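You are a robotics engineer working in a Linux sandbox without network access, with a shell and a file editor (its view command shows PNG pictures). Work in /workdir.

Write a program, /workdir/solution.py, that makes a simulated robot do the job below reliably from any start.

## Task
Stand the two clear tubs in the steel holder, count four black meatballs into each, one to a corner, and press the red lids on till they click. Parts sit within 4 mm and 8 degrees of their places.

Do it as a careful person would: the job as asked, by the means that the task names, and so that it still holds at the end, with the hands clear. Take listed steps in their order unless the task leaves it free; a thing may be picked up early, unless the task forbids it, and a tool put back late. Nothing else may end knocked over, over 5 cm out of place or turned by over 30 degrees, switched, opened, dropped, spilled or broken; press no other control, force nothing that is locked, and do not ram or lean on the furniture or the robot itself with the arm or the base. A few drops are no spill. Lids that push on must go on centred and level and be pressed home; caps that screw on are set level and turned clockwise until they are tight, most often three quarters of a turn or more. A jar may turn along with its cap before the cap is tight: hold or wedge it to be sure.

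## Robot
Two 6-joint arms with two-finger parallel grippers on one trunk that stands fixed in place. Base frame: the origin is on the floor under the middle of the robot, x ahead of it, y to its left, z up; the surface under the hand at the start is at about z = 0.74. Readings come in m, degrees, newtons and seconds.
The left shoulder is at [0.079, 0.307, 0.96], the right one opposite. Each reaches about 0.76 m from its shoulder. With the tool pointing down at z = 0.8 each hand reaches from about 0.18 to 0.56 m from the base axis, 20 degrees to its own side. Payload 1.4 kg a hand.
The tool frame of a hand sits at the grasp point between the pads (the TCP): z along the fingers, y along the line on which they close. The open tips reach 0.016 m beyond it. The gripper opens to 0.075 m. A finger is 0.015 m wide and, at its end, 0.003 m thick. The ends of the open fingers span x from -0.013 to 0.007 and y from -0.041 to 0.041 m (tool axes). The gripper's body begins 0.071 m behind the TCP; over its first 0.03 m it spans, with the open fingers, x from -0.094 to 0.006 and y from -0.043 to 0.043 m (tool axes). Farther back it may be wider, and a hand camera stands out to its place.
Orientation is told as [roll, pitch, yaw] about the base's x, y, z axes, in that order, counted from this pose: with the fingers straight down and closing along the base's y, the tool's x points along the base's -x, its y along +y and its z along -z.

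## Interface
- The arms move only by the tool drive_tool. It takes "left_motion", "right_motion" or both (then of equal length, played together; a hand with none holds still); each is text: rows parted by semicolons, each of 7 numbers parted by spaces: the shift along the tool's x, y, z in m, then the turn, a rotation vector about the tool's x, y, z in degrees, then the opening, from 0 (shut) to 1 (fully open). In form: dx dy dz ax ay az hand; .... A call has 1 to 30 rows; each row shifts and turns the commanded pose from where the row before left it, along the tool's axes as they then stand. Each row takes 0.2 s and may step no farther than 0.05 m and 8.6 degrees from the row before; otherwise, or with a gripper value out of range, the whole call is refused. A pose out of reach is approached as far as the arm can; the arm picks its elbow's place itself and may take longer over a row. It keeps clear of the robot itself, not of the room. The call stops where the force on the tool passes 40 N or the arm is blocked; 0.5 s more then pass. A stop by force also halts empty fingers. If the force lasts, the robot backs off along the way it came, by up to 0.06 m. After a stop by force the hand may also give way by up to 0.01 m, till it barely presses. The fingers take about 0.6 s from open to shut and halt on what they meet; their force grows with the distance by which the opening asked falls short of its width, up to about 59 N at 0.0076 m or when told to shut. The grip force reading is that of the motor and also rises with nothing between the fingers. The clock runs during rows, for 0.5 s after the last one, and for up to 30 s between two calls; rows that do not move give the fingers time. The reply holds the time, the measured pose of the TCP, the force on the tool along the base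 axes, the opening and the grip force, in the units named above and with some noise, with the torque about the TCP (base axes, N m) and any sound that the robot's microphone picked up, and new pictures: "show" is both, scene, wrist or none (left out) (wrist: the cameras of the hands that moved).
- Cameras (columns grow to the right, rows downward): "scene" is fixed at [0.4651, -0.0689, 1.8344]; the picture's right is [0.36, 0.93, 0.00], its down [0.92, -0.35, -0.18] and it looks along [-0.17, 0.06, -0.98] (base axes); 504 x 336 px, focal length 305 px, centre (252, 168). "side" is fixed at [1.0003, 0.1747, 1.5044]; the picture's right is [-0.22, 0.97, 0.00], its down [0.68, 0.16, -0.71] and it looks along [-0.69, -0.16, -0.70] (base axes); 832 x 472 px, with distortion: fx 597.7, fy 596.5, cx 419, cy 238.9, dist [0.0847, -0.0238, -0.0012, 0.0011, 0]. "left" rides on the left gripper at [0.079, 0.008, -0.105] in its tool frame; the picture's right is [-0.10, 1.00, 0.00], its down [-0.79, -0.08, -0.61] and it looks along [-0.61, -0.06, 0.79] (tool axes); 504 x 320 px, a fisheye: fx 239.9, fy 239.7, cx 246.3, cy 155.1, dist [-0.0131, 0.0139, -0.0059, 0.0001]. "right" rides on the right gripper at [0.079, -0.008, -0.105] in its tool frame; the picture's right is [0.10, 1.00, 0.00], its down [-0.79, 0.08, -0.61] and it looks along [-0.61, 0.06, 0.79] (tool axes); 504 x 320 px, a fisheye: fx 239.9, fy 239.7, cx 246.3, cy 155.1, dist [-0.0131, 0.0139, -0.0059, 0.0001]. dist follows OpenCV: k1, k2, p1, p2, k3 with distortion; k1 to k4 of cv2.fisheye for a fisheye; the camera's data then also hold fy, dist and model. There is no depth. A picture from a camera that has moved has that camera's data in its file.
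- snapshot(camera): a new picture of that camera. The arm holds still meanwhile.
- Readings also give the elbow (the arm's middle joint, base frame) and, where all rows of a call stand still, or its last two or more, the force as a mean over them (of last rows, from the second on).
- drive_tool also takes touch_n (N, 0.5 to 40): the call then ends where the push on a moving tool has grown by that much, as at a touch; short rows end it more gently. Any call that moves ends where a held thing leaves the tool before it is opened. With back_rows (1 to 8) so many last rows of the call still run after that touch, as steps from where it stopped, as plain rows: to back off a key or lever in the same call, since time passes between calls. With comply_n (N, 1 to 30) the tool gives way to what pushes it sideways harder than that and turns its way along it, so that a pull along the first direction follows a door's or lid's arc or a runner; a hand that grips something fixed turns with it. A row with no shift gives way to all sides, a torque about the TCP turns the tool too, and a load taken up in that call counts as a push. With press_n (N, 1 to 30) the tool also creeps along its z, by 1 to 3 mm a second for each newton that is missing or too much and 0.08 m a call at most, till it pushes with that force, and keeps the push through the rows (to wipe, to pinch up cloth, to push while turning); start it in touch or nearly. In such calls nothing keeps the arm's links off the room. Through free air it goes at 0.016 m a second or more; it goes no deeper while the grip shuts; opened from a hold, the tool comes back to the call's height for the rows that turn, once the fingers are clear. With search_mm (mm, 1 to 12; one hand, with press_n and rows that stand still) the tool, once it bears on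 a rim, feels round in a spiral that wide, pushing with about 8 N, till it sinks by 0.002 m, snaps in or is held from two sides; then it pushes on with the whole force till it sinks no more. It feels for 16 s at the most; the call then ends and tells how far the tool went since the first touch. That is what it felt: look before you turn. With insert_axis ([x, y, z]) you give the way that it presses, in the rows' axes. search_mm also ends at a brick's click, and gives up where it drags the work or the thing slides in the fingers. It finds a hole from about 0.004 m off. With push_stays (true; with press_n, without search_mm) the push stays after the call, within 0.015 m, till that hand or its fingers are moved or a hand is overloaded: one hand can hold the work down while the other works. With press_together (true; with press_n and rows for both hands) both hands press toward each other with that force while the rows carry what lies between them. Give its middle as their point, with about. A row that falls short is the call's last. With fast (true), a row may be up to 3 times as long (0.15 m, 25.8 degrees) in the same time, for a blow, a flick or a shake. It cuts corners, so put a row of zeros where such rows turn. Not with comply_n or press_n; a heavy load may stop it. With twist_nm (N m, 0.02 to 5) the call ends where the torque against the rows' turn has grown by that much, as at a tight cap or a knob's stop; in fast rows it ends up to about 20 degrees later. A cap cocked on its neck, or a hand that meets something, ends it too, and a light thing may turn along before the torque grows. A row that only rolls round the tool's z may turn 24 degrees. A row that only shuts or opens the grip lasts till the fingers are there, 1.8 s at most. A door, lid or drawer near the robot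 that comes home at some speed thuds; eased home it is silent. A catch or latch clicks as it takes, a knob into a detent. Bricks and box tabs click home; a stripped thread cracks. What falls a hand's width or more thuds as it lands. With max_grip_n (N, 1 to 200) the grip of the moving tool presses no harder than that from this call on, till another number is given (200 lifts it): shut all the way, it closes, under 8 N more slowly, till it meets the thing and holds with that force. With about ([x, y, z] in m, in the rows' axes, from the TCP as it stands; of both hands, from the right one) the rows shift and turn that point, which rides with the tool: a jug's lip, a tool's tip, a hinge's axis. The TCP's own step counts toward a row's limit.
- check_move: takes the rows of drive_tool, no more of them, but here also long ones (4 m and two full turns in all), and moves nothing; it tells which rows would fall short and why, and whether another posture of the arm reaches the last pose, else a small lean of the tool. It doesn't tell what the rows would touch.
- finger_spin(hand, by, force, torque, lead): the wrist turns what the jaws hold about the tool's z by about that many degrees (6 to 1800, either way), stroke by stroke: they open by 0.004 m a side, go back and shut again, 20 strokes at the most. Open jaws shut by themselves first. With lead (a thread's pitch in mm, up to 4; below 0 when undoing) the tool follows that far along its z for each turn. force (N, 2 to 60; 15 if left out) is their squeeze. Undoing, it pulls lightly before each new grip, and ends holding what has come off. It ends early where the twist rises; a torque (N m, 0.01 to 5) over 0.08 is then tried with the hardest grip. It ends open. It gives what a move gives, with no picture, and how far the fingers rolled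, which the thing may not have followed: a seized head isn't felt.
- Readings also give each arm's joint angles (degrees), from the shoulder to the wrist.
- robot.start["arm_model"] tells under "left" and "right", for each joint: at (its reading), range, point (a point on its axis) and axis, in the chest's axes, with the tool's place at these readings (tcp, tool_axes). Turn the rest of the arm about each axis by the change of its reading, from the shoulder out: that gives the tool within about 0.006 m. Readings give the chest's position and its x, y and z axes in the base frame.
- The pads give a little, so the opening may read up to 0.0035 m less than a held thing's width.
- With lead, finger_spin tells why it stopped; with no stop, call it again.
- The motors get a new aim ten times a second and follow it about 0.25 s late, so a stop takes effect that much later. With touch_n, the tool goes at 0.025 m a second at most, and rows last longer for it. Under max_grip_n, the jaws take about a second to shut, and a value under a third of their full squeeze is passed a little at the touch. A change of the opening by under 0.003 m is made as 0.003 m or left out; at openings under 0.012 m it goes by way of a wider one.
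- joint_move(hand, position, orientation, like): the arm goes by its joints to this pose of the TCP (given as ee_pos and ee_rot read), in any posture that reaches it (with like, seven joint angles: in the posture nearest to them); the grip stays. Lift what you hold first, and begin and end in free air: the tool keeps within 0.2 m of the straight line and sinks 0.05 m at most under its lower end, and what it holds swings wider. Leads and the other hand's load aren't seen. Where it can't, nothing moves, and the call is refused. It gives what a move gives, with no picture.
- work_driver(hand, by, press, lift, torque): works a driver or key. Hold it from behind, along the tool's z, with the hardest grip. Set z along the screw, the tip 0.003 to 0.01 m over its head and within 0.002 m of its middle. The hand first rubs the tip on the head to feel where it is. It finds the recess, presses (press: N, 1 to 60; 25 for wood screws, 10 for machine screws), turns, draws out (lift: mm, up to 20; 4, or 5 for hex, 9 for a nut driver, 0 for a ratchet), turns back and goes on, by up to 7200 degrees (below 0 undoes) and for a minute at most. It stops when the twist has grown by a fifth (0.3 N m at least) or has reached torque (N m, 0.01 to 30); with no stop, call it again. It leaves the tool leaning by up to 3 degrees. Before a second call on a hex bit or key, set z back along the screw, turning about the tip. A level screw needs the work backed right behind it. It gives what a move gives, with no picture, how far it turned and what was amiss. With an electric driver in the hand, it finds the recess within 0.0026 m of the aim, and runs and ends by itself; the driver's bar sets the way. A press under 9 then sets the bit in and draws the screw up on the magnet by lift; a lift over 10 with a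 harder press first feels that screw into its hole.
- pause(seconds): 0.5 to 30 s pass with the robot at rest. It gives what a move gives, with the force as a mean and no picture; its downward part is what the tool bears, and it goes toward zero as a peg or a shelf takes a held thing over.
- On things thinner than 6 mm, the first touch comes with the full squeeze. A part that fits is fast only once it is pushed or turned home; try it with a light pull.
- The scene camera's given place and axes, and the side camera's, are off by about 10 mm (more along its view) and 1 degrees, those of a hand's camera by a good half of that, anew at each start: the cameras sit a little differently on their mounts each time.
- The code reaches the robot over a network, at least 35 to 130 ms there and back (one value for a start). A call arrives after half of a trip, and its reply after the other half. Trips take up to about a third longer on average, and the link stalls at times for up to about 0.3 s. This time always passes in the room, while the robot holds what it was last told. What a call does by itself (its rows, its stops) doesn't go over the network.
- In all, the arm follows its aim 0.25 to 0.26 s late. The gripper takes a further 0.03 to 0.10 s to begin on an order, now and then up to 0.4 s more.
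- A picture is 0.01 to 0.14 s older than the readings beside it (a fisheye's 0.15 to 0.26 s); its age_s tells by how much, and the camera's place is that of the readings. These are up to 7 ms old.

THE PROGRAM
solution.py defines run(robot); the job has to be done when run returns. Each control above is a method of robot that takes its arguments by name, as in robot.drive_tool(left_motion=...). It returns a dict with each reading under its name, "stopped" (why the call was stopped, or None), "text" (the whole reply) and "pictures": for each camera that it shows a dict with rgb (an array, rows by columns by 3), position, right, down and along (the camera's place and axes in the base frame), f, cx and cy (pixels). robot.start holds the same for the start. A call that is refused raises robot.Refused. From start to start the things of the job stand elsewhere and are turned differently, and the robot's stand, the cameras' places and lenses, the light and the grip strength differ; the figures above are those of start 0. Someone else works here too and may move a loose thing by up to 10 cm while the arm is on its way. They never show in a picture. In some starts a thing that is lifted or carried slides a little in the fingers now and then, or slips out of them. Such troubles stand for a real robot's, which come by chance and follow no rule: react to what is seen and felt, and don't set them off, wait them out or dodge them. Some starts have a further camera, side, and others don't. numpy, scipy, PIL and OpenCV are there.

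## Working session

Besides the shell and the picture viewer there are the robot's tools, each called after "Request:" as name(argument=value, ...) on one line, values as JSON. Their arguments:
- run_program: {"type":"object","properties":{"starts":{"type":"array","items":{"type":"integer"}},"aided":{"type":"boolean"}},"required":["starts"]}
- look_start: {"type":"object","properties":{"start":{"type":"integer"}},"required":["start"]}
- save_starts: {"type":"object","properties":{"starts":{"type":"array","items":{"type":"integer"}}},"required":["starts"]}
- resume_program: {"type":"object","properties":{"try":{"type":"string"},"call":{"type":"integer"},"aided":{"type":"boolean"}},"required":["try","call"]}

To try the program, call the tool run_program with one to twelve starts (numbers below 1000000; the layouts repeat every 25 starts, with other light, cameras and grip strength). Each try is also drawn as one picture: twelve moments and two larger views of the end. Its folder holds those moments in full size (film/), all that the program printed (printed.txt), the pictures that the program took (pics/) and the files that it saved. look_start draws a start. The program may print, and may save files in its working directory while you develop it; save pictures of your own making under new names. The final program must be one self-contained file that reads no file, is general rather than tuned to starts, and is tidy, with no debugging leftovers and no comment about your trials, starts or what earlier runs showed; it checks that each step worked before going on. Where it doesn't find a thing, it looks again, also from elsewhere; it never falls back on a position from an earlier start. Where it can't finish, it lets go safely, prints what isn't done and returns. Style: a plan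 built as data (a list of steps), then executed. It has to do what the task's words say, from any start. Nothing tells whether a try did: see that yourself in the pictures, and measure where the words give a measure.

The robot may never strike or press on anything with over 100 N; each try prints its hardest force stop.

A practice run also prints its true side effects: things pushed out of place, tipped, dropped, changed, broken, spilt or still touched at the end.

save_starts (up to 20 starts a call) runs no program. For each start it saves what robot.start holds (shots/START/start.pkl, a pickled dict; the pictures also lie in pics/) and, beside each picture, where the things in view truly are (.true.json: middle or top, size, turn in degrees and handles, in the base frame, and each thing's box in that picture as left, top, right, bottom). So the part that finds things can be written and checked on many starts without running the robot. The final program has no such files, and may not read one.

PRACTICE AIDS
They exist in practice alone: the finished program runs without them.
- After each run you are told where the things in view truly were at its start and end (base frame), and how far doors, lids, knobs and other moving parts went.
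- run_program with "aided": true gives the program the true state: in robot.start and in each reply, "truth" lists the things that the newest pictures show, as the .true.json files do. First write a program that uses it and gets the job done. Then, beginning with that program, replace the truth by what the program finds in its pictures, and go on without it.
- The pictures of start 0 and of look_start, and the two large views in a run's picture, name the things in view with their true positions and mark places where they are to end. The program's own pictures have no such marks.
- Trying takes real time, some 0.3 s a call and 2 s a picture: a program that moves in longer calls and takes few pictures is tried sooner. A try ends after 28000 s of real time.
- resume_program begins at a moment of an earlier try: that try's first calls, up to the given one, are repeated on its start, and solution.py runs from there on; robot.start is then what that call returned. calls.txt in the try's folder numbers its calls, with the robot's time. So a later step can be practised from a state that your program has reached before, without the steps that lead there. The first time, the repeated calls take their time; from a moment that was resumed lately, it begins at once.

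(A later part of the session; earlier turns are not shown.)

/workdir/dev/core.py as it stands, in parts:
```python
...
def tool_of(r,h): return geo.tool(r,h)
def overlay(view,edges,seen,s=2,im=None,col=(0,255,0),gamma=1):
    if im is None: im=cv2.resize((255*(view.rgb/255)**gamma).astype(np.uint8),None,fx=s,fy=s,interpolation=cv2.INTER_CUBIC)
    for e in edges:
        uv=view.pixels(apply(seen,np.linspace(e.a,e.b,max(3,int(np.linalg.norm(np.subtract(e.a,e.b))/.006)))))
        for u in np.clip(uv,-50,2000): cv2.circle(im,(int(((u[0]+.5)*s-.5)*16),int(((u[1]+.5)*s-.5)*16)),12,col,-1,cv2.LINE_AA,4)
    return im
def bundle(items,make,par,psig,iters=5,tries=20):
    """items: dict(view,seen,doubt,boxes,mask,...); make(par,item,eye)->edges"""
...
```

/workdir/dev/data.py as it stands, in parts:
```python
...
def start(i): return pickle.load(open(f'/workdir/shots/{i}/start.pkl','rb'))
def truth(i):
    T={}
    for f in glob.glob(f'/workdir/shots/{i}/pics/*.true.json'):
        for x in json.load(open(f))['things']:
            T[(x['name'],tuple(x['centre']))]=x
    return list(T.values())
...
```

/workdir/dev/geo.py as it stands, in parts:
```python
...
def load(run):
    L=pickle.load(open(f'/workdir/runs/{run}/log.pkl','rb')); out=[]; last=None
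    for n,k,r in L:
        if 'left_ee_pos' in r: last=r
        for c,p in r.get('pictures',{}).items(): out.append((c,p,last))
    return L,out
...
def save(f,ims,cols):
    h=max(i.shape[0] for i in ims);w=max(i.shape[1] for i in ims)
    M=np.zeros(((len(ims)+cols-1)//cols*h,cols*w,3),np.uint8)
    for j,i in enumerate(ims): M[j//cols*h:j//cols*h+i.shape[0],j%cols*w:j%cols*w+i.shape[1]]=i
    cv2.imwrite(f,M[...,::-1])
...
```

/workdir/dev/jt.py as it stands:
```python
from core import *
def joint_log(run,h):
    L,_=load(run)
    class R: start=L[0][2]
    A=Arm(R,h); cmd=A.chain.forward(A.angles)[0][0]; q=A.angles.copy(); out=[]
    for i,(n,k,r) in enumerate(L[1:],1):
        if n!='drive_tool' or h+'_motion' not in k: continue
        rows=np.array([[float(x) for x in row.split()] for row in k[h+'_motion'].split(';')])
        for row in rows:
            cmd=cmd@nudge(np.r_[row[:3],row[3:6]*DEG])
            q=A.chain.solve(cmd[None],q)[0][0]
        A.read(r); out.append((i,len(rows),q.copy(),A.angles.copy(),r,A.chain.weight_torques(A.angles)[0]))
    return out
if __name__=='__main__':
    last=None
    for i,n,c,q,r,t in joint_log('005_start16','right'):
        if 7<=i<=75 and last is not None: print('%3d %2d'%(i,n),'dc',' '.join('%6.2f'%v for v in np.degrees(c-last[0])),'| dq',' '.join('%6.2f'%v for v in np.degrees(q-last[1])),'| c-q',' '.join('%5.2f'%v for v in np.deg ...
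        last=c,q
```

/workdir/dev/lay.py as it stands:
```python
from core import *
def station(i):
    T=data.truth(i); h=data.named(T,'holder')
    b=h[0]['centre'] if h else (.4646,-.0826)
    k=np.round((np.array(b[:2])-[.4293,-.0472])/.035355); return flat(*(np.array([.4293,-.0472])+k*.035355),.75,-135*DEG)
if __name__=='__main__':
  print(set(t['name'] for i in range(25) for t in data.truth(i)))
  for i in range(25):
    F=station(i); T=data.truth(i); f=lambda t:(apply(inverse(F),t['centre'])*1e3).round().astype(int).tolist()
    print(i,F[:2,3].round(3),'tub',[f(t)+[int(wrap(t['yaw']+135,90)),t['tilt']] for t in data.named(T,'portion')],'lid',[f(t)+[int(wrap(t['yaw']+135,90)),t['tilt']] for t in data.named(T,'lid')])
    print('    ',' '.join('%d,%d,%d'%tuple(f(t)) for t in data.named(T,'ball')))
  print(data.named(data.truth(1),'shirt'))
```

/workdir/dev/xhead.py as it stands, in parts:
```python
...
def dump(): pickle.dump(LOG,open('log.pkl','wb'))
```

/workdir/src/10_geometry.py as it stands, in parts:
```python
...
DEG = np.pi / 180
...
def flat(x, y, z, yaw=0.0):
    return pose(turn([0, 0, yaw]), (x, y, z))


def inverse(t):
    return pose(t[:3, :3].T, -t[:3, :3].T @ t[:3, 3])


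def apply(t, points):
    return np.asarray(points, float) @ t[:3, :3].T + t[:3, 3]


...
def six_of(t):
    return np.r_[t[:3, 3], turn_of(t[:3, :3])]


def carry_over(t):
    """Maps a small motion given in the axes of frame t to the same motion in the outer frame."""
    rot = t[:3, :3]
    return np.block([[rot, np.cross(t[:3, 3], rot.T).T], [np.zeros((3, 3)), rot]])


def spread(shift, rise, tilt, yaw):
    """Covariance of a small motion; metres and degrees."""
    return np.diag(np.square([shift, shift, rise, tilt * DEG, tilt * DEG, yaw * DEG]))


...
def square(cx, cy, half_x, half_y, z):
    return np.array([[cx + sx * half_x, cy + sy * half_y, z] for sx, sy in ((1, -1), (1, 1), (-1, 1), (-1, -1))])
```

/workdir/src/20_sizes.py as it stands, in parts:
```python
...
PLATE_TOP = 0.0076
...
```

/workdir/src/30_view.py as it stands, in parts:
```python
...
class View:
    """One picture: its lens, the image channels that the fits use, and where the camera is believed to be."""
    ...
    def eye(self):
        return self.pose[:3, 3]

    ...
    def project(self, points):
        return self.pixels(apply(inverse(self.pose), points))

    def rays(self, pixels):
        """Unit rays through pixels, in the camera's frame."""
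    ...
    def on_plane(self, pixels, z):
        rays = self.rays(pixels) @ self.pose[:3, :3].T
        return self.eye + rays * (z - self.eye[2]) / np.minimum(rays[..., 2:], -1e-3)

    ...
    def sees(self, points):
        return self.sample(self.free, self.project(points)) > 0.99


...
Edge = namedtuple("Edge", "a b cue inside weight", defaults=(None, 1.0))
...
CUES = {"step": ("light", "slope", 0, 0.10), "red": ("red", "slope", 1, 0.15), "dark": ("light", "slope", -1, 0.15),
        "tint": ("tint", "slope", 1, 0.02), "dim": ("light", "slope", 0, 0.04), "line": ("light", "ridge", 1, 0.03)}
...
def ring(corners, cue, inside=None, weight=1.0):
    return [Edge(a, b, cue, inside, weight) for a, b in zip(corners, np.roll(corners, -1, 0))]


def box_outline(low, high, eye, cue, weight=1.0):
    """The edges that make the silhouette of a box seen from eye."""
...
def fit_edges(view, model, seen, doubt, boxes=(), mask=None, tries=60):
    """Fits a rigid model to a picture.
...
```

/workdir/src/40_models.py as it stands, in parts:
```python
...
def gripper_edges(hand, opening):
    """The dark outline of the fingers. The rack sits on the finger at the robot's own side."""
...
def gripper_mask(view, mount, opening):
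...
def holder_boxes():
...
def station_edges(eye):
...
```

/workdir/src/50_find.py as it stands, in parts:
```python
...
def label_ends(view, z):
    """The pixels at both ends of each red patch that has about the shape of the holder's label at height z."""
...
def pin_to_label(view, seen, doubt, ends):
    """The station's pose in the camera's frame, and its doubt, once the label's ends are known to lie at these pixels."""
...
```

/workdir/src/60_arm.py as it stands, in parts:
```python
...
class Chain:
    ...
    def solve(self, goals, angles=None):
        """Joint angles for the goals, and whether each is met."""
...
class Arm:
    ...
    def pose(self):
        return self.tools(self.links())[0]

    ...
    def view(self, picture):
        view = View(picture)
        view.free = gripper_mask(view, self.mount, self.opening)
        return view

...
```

```bash
cd /workdir/dev; cat > jt4.py <<'E'
from jt import *
for j in range(6):
  print('joint',j)
  for run,h,lim in(('005_start16','right',72),('004_start1','left',999),('004_start1','right',999),('004_start7','left',999),('004_start7','right',999),('004_start16','left',999),('004_start16','right',999),('003_start6','left',999),('003_start6','right',999)):
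    M=[];Y=[];last=None
    for i,n,c,q,r,t in joint_log(run,h):
        if last is not None and i<=lim and i not in range(39,45) and abs(q[j]-last[j])>.8*DEG:
            s=np.sign(c[j]-q[j]) if abs(c[j]-q[j])>.3*DEG else np.sign(q[j]-last[j]); M.append([1,t[j],s,s*t[j]]);Y.append((c-q)[j]/DEG)
        last=q
    M,Y=np.array(M),np.array(Y)
    if len(Y)<6: continue
    k=np.linalg.solve(M.T@M+np.diag([1e-3,.05,1e-3,.05]),M.T@Y); print('   ',run,h,len(Y),k,'res %.2f'%(Y-M@k).std(),'t',M[:,1].min().round(1),M[:,1].max().round(1))
E
OMP_NUM_THREADS=1 python jt4.py
```

```text
joint 0
    005_start16 right 9 [-0.02  0.    0.28  0.  ] res 0.12 t 0.0 0.0
    004_start1 left 21 [-0.   0.   0.4  0. ] res 0.12 t 0.0 0.0
    004_start1 right 22 [-0.04  0.    0.37  0.  ] res 0.21 t 0.0 0.0
    004_start7 left 20 [0.04 0.   0.29 0.  ] res 0.10 t 0.0 0.0
    004_start7 right 24 [-0.1   0.    0.24  0.  ] res 0.12 t 0.0 0.0
    004_start16 left 21 [-0.1  0.   0.4  0. ] res 0.14 t 0.0 0.0
    004_start16 right 22 [-0.06  0.    0.25  0.  ] res 0.16 t 0.0 0.0
    003_start6 right 15 [0.   0.   0.36 0.  ] res 0.18 t 0.0 0.0
joint 1
    005_start16 right 17 [-0.38  0.17  1.63  0.07] res 0.20 t 1.3 3.0
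    004_start1 left 23 [-0.25 -0.07  1.55  0.13] res 0.40 t -4.7 3.0
    004_start1 right 24 [-0.43 -0.02  1.53  0.1 ] res 0.25 t -4.0 2.4
    004_start7 left 21 [-0.35  0.07  1.54  0.06] res 0.31 t -4.7 2.8
    004_start7 right 26 [-0.29 -0.06  1.57  0.11] res 0.34 t -4.6 2.3
    004_start16 left 23 [-0.32 -0.02  1.51  0.16] res 0.24 t -4.6 2.9
    004_start16 right 24 [-0.27 -0.01  1.39  0.07] res 0.31 t -4.0 2.4
    003_start6 right 15 [-0.23 -0.05  1.51  0.14] res 0.13 t -4.9 2.8
joint 2
    005_start16 right 18 [-0.53 -0.2   1.   -0.02] res 0.34 t -0.4 0.1
    004_start1 left 22 [-0.52  1.79  0.98  0.42] res 0.36 t -0.1 0.6
    004_start1 right 27 [-0.05  0.35  1.16 -0.13] res 0.33 t -0.2 0.7
    004_start7 left 23 [-1.71  4.11  2.45 -2.96] res 2.06 t 0.0 0.6
    004_start7 right 27 [-0.2  -0.18  0.95  0.29] res 0.25 t -0.5 0.5
    004_start16 left 22 [-0.15  0.35  1.06  0.29] res 0.38 t -0.1 0.6
    004_start16 right 26 [-0.09  0.46  1.08 -0.08] res 0.29 t -0.1 0.7
    003_start6 right 17 [-0.14 -0.06  1.09  0.22] res 0.20 t -1.2 0.5
joint 3
    005_start16 right 19 [-0.06 -0.48  1.03 -0.12] res 0.27 t -0.3 -0.2
    004_start1 left 24 [-0.08 -0.74  1.3  -0.14] res 0.40 t -0.3 0.4
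    004_start1 right 26 [-0.14 -0.45  1.08  0.5 ] res 0.24 t -0.3 0.4
    004_start7 left 22 [ 0.18 -2.13  1.72 -1.82] res 1.79 t -0.3 0.4
    004_start7 right 22 [0.15 0.24 1.17 0.4 ] res 0.24 t -0.3 0.4
    004_start16 left 24 [-0.06 -0.24  1.26  0.16] res 0.32 t -0.3 0.4
    004_start16 right 25 [-0.11 -0.82  1.    0.64] res 0.23 t -0.3 0.4
    003_start6 right 16 [-0.04  0.48  1.35  0.18] res 0.26 t -0.3 0.1
joint 4
    005_start16 right 6 [-0.03  0.09  0.76  0.1 ] res 0.15 t -0.0 0.0
    004_start1 left 8 [-0.18  0.26  0.77  0.19] res 0.21 t -0.0 0.1
    004_start1 right 11 [0.09 0.77 0.51 0.27] res 0.29 t -0.0 0.1
    004_start7 left 12 [0.04 0.18 0.92 0.32] res 0.20 t -0.0 0.1
    004_start7 right 7 [0.   0.44 0.66 0.09] res 0.33 t -0.0 0.1
    004_start16 left 10 [-0.06  0.7   0.62  0.15] res 0.33 t -0.0 0.1
    004_start16 right 9 [ 0.14  0.5   0.49 -0.02] res 0.35 t -0.0 0.1
joint 5
    005_start16 right 9 [0.02 0.   0.76 0.01] res 0.14 t -0.0 0.0
    004_start1 left 22 [ 0.08  0.05  0.87 -0.06] res 0.23 t -0.0 0.0
    004_start1 right 26 [-0.27 -0.08  1.05  0.04] res 0.18 t -0.0 0.0
    004_start7 left 22 [-0.05  0.11  1.07 -0.14] res 0.18 t -0.0 0.0
    004_start7 right 26 [-0.   -0.    0.87  0.01] res 0.17 t -0.0 0.0
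    004_start16 left 22 [ 0.04 -0.11  0.88 -0.16] res 0.18 t -0.0 0.0
    004_start16 right 26 [-0.22  0.02  0.82  0.02] res 0.16 t -0.0 0.0
    003_start6 right 14 [0.   0.01 1.07 0.01] res 0.23 t -0.0 0.0
```

```bash
cd /workdir/dev; cat > v2.py <<'E'
from core import *
ims=[]
for i in (0,13):
  S=data.start(i)
  for c in('side','scene'):
    v=View(S['pictures'][c]); lo,hi=np.array([-.09,-.375,.84]),np.array([.155,.375,.893])
    E=ring(square((lo[0]+hi[0])/2,0,(hi[0]-lo[0])/2,hi[1],hi[2]),'step')+ring(square((lo[0]+hi[0])/2,0,(hi[0]-lo[0])/2,hi[1],lo[2]),'step')[:1]
    im=overlay(v,E,inverse(v.pose),s=1 if c=='side' else 1.5,gamma=.6); ims.append(im)
save('/tmp/a.png',ims,2)
E
python v2.py
```

```text
(no output)
```

View /tmp/a.png

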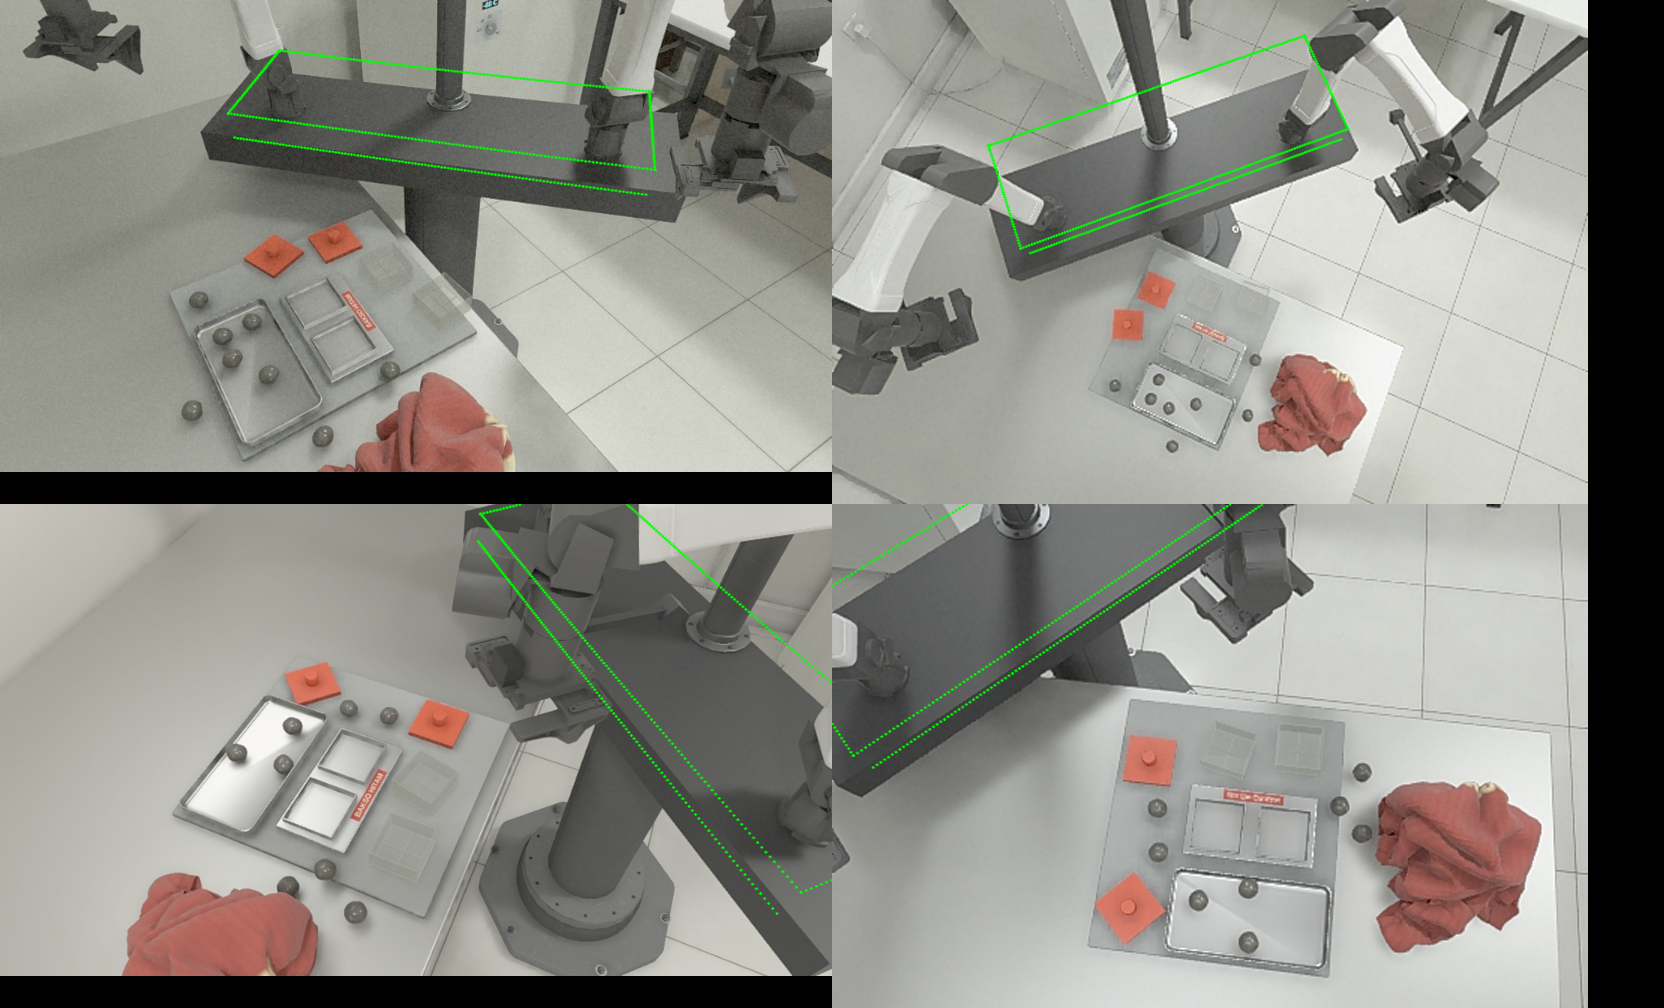

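```bash
cd /workdir/dev; cat > v3.py <<'E'
from core import *
S=data.start(0); a,b=View(S['pictures']['side']),View(S['pictures']['scene'])
for p,q in(((202,131),(116.7,176.7)),((209,158),(124,186)),((683,192),(350.7,95.3)),((676,222),(346.7,106.7)),((449,100),(218,90))):
    H=0;g=0
    for v,u in((a,p),(b,q)):
        d=v.pose[:3,:3]@v.rays(np.array(u,float)); P=np.eye(3)-np.outer(d,d); H=H+P; g=g+P@v.eye
    print(np.linalg.solve(H,g)*1e3)
print(a.on_plane(np.array([[245.,76]]),.893)*1e3)
E
python v3.py
```

```text
[ 170.04 -426.05  855.61]
[ 192.57 -421.63  810.48]
[185.64 408.56 871.32]
[204.56 406.58 821.64]
[ 12.83  -4.14 884.44]
[[  25.65 -399.3   893.  ]]
```

```bash
cd /workdir/dev; cat > fit_shelf.py <<'E'
from core import *
from lay import station
items=[]
for i in range(1,25,2):
    S=data.start(i); F=station(i)
    for c in('scene','side'):
        v=View(S['pictures'][c]); C=carry_over(inverse(F)@v.told); D=C@np.diag(np.square([.012,.012,.02,.02,.02,.02]))@C.T
        f=fit_edges(v,station_edges,inverse(v.told)@F,D,holder_boxes(),tries=200)
        if f.support>.55: items.append(dict(view=v,seen=f.pose,doubt=spread(.006,.004,1,.6),F=F))
print(len(items))
def make(p,I,eye):
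    x0,x1,y,z0,z1=p; B=inverse(I['F'])
    E=ring(square((x0+x1)/2,0,(x1-x0)/2,y,z1),'step')+ring(square((x0+x1)/2,0,(x1-x0)/2,y,z0),'step')[:1]
    return station_edges(eye)+[Edge(apply(B,e.a),apply(B,e.b),'dim',None,.5) for e in E]
par,sd=bundle(items,make,np.array([-.06,.185,.42,.815,.865]),np.full(5,.03),iters=6)
print(par*1e3,sd*1e3)
save('/tmp/a.png',[overlay(I['view'],make(par,I,inverse(I['fit'].pose)[:3,3]),I['fit'].pose,s=1 if I['view'].rgb.shape[1]>600 else 1.5,gamma=.6) for I in items[:6]],2)
E
OMP_NUM_THREADS=1 python fit_shelf.py
```

```text
24
0 24 support 0.74 rms 0.65
1 24 support 0.75 rms 0.64
2 24 support 0.76 rms 0.62
3 24 support 0.76 rms 0.62
4 24 support 0.76 rms 0.46
5 24 support 0.76 rms 0.45
[-77.14 178.81 430.64 810.47 862.57] [0.52 0.29 0.33 0.38 0.35]
```

View /tmp/a.png

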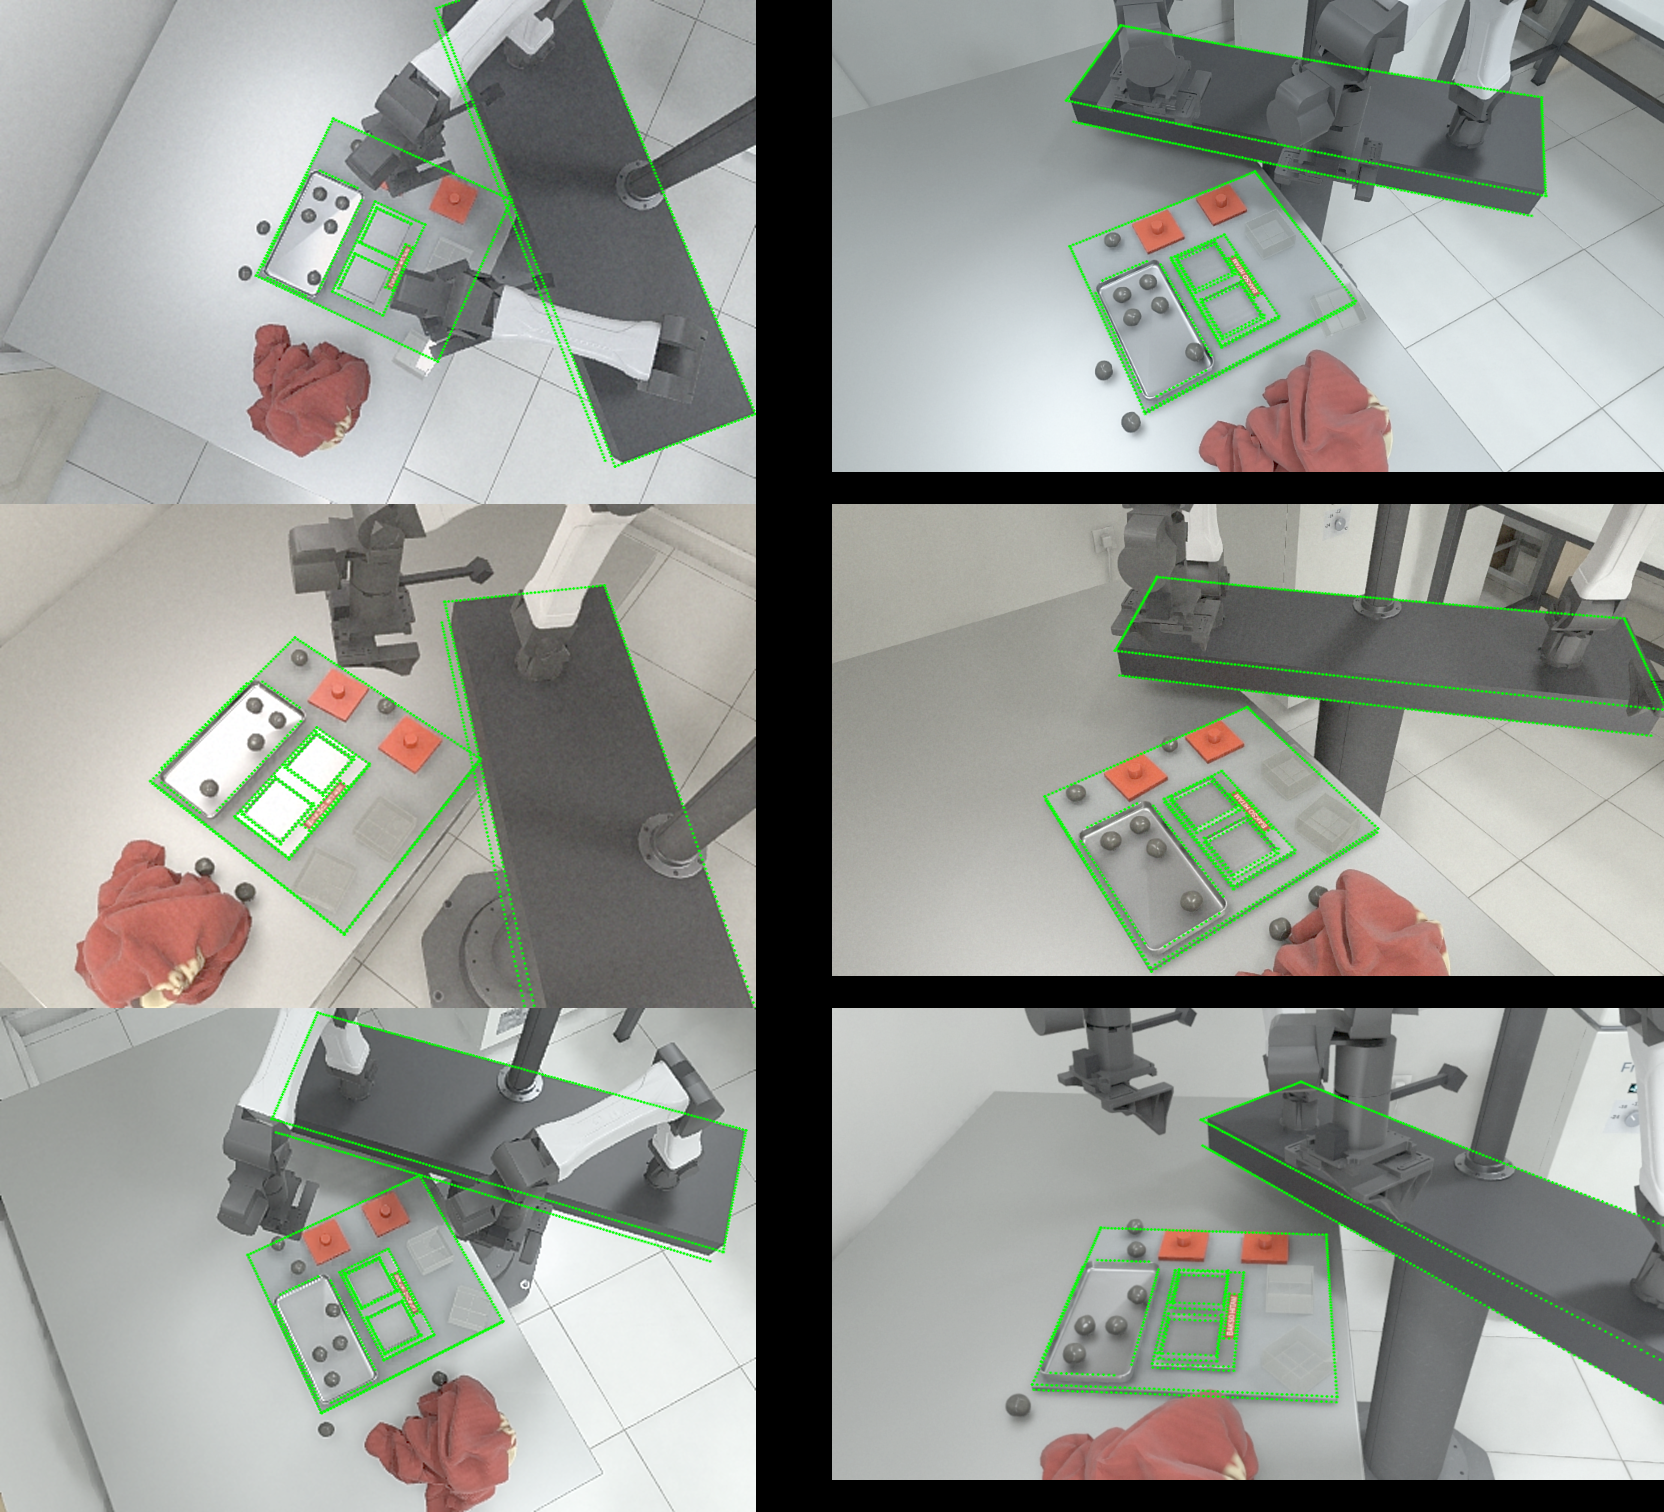

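```bash
cd /workdir/dev; cat > cache.py <<'E'
# registered views of the early runs, with the truth in the station frame
from core import *
from lay import station
def mount_of(p,r,h):
    v=View(p); mount=inverse(tool_of(r,h))@v.told
    D=np.diag(np.square([.004,.004,.007,.007,.007,.007])); C=carry_over(mount)
    f=fit_edges(v,lambda e:gripper_edges(h,r[h+'_gripper_width']),inverse(mount),C@D@C.T,mask=v.lens)
    return inverse(f.pose)
def local(T,F): return [(t['name'],apply(inverse(F),t['centre']),(t.get('yaw',0)+135)*DEG,t.get('tilt',0)) for t in T]
out=[]
for run,i in(('004_start1',1),('004_start7',7),('004_start16',16),('003_start6',6)):
    L,P=load(run); F=station(i); T=local(data.truth(i),F)
    for h in('left','right'):
        Q=[x for x in P if x[0]==h]; mount=mount_of(Q[0][1],Q[0][2],h); nominal=inverse(tool_of(Q[0][2],h))@View(Q[0][1]).told
        for c,p,r in Q[6 if i!=6 else 2:]:
            v=View(p); v.free=gripper_mask(v,mount,r[h+'_gripper_width'])
            tool=inverse(F)@v.told@inverse(nominal); v.pose=tool@mount
            C=carry_over(pose(None,tool[:3,3]+[0,0,.08])); D=C@spread(.012,.01,4,3)@C.T
            seen=inverse(v.pose); best=None
            for e in label_ends(v,PLATE_TOP):
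                for ee in(e,e[::-1]):
                    o=pin_to_label(v,seen,D,ee)
                    if o[2]<25 and(best is None or o[2]<best[2]): best=o
            if best:
                f=fit_edges(v,station_edges,best[0],best[1],holder_boxes())
                if f.support>.6: out.append(dict(pic=p,pose=inverse(f.pose),mount=mount,opening=r[h+'_gripper_width'],truth=T,start=i,hand=h))
print(len(out)); pickle.dump(out,open('/workdir/dev/views.pkl','wb'))
E
OMP_NUM_THREADS=1 python cache.py
cat >> core.py <<'E'
def cached():
    out=pickle.load(open('/workdir/dev/views.pkl','rb'))
    for I in out:
        v=I['view']=View(I['pic']); v.pose=I['pose']; v.doubt=spread(.0007,.0007,.2,.2); v.free=gripper_mask(v,I['mount'],I['opening'])
    return out
def crop(view,at,half=.06,size=400,im=None,s=1,stretch=False):
    c=view.project(np.array(at)); r=int(half*view.focal[0]/np.linalg.norm(view.eye-at)*1.15)
    im=view.rgb if im is None else im; k=size/(2*r*s)
    M=np.array([[k,0,size/2-k*((c[0]+.5)*s-.5)],[0,k,size/2-k*((c[1]+.5)*s-.5)]]); o=cv2.warpAffine(im.astype(np.float32),M,(size,size),flags=cv2.INTER_CUBIC)
    if stretch: lo,hi=np.percentile(o[o>0],[25,99]) if (o>0).any() else (0,1); o=(o-lo)/(hi-lo)*200+30
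    return np.clip(o,0,255).astype(np.uint8)
E
cat > v4.py <<'E'
from core import *
V=cached(); ims=[]
for name,n in(('portion',12),('lid',4)):
  C=[]
  for I in V:
    for t in I['truth']:
        if name in t[0] and I['view'].sees(square(*t[1][:2],.03,.03,.01)).all(): C.append((np.linalg.norm(I['view'].eye-t[1]),I,t))
  C.sort(key=lambda c:c[0]); print(len(C),[round(c[0],2) for c in C[:2*n:2]])
  ims+=[crop(I['view'],t[1],stretch=name=='portion') for d,I,t in C[:2*n:2]]
save('/tmp/a.png',ims,4)
E
python v4.py
```

```text
141
119 [np.float64(0.18), np.float64(0.19), np.float64(0.19), np.float64(0.2), np.float64(0.21), np.float64(0.21), np.float64(0.22), np.float64(0.22), np.float64(0.22), np.float64(0.23), np.float64(0.23), np.float64(0.23)]
67 [np.float64(0.18), np.float64(0.21), np.float64(0.22), np.float64(0.22)]
```

View /tmp/a.png

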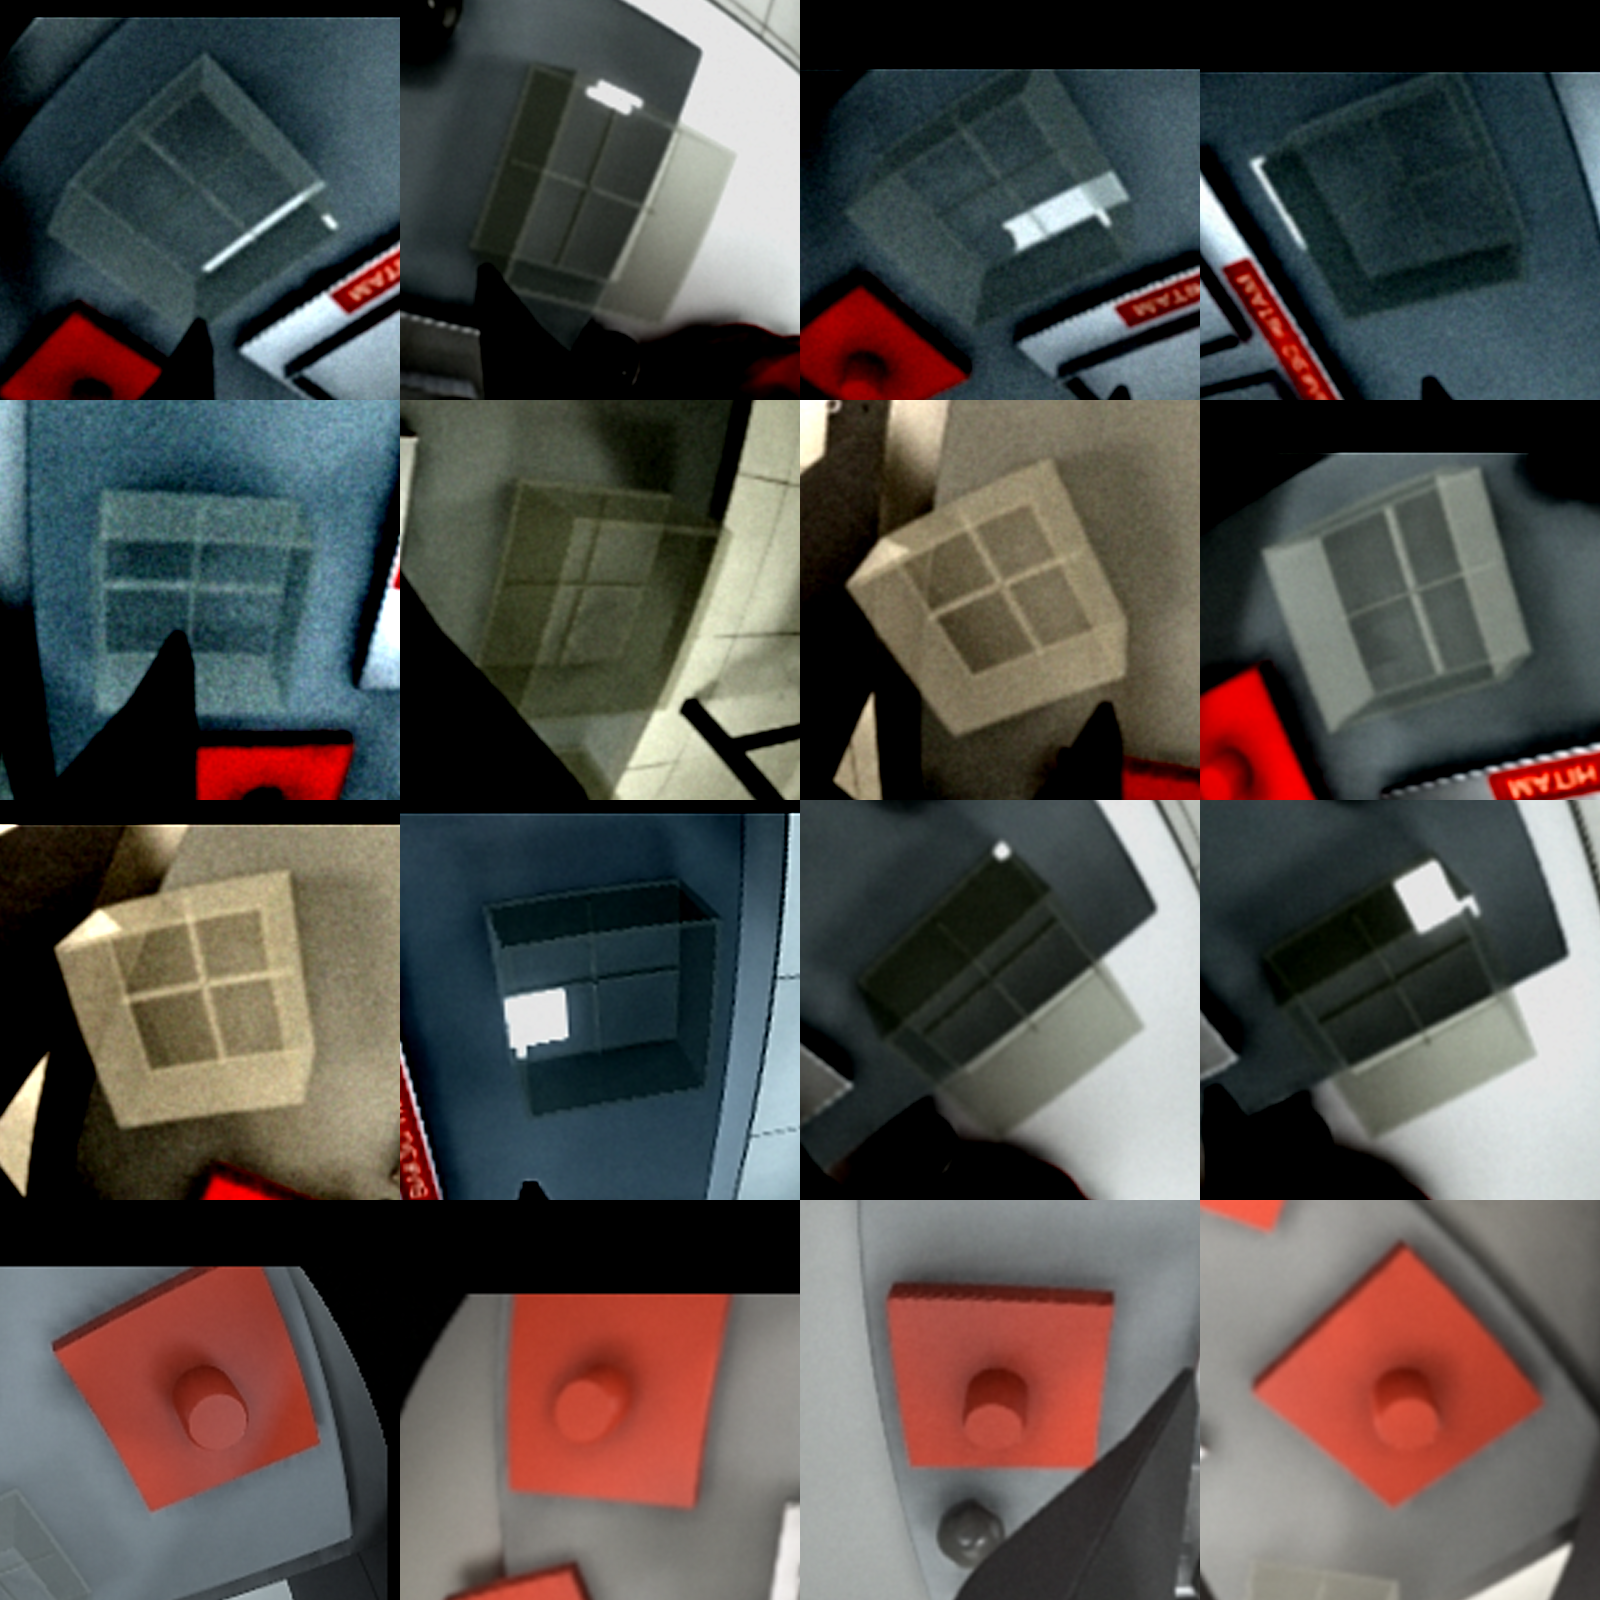

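```bash
cd /workdir/dev; cat > fit_tub.py <<'E'
from core import *
import core
CUES['rib']=('tint','ridge',1,0.008)
def tub(p,I,eye):
    half,H,t,fl,rib=p; E=[]
    for k in range(4):
        R=flat(0,0,0,k*np.pi/2); e=apply(inverse(R),eye); facing=(e[0]-half)/np.linalg.norm(e-[half,0,0])
        if abs(I['facing'][k])<.1: continue
        for x,z in(((half,0),(half-t,H)) if I['facing'][k]>0 else((half,H),(half-t,fl))):
            a,b,c=apply(R,[[x,-x,z],[x,x,z],[half,0,H/2]])
            E+=[Edge(a,b,'tint',c),Edge(a,b,'dim',None,.6)]
    E+=[Edge(np.array([-.03,0,rib]),np.array([.03,0,rib]),'rib'),Edge(np.array([0,-.03,rib]),np.array([0,.03,rib]),'rib')]
    return E
def lid(p,I,eye):
    half,H,r,top=p
    return box_outline([-half,-half,0],[half,half,H],eye,'red')+[Edge(np.array([r*np.cos(a),r*np.sin(a),top]),np.array([r*np.cos(a+.8),r*np.sin(a+.8),top]),'dim',None,.3) for a in np.arange(8)*np.pi/4]
V=cached()
for name,make,par in(('portion',tub,[.0335,.034,.0015,.0015,.004]),('lid',lid,[.036,.008,.012,.025])):
    items=[]
    for I in V:
        for t in I['truth']:
            v=I['view']
            if name in t[0] and t[3]==0 and v.sees(square(*t[1][:2],.03,.03,.01)).sum()>=3 and np.linalg.norm(v.eye-t[1])<.3:
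                P=flat(*t[1][:2],0,t[2]); eye=apply(inverse(P),v.eye)
                fc=[(apply(inverse(flat(0,0,0,k*np.pi/2)),eye)[0]-.033)/np.linalg.norm(eye) for k in range(4)]
                items.append(dict(view=v,seen=inverse(v.pose)@P,doubt=spread(.0015,.0005,.2,1),facing=fc,P=P,start=I['start']))
    print(len(items)); par,sd=bundle(items,make,np.array(par),np.full(len(par),.002)); print(par*1e3,sd*1e3)
    err=np.array([six_of(inverse(I['seen'])@I['fit'].pose) for I in items])*U; print(err.std(0),np.abs(err).max(0),np.percentile([I['fit'].support for I in items],[0,5,25,50]))
E
OMP_NUM_THREADS=1 python fit_tub.py
```

```text
116
0 116 support 0.65 rms 0.79
1 116 support 0.65 rms 0.77
2 116 support 0.65 rms 0.77
3 116 support 0.65 rms 0.57
4 116 support 0.65 rms 0.56
[33.95 33.34  1.76  0.62  3.82] [0.05 0.11 0.06 0.1  0.11]
[1.04 1.17 0.21 0.08 0.13 0.24] [2.98 2.6  0.72 0.32 0.44 0.6 ] [0.38 0.48 0.62 0.67]
64
0 64 support 0.84 rms 0.39
1 64 support 0.85 rms 0.38
2 64 support 0.86 rms 0.37
3 64 support 0.86 rms 0.33
4 64 support 0.86 rms 0.34
[35.96  8.76 10.46 24.28] [0.07 0.19 0.08 0.18]
[1.05 0.95 0.2  0.04 0.02 0.23] [3.78 2.89 0.62 0.11 0.08 0.74] [0.39 0.69 0.84 0.9 ]
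```

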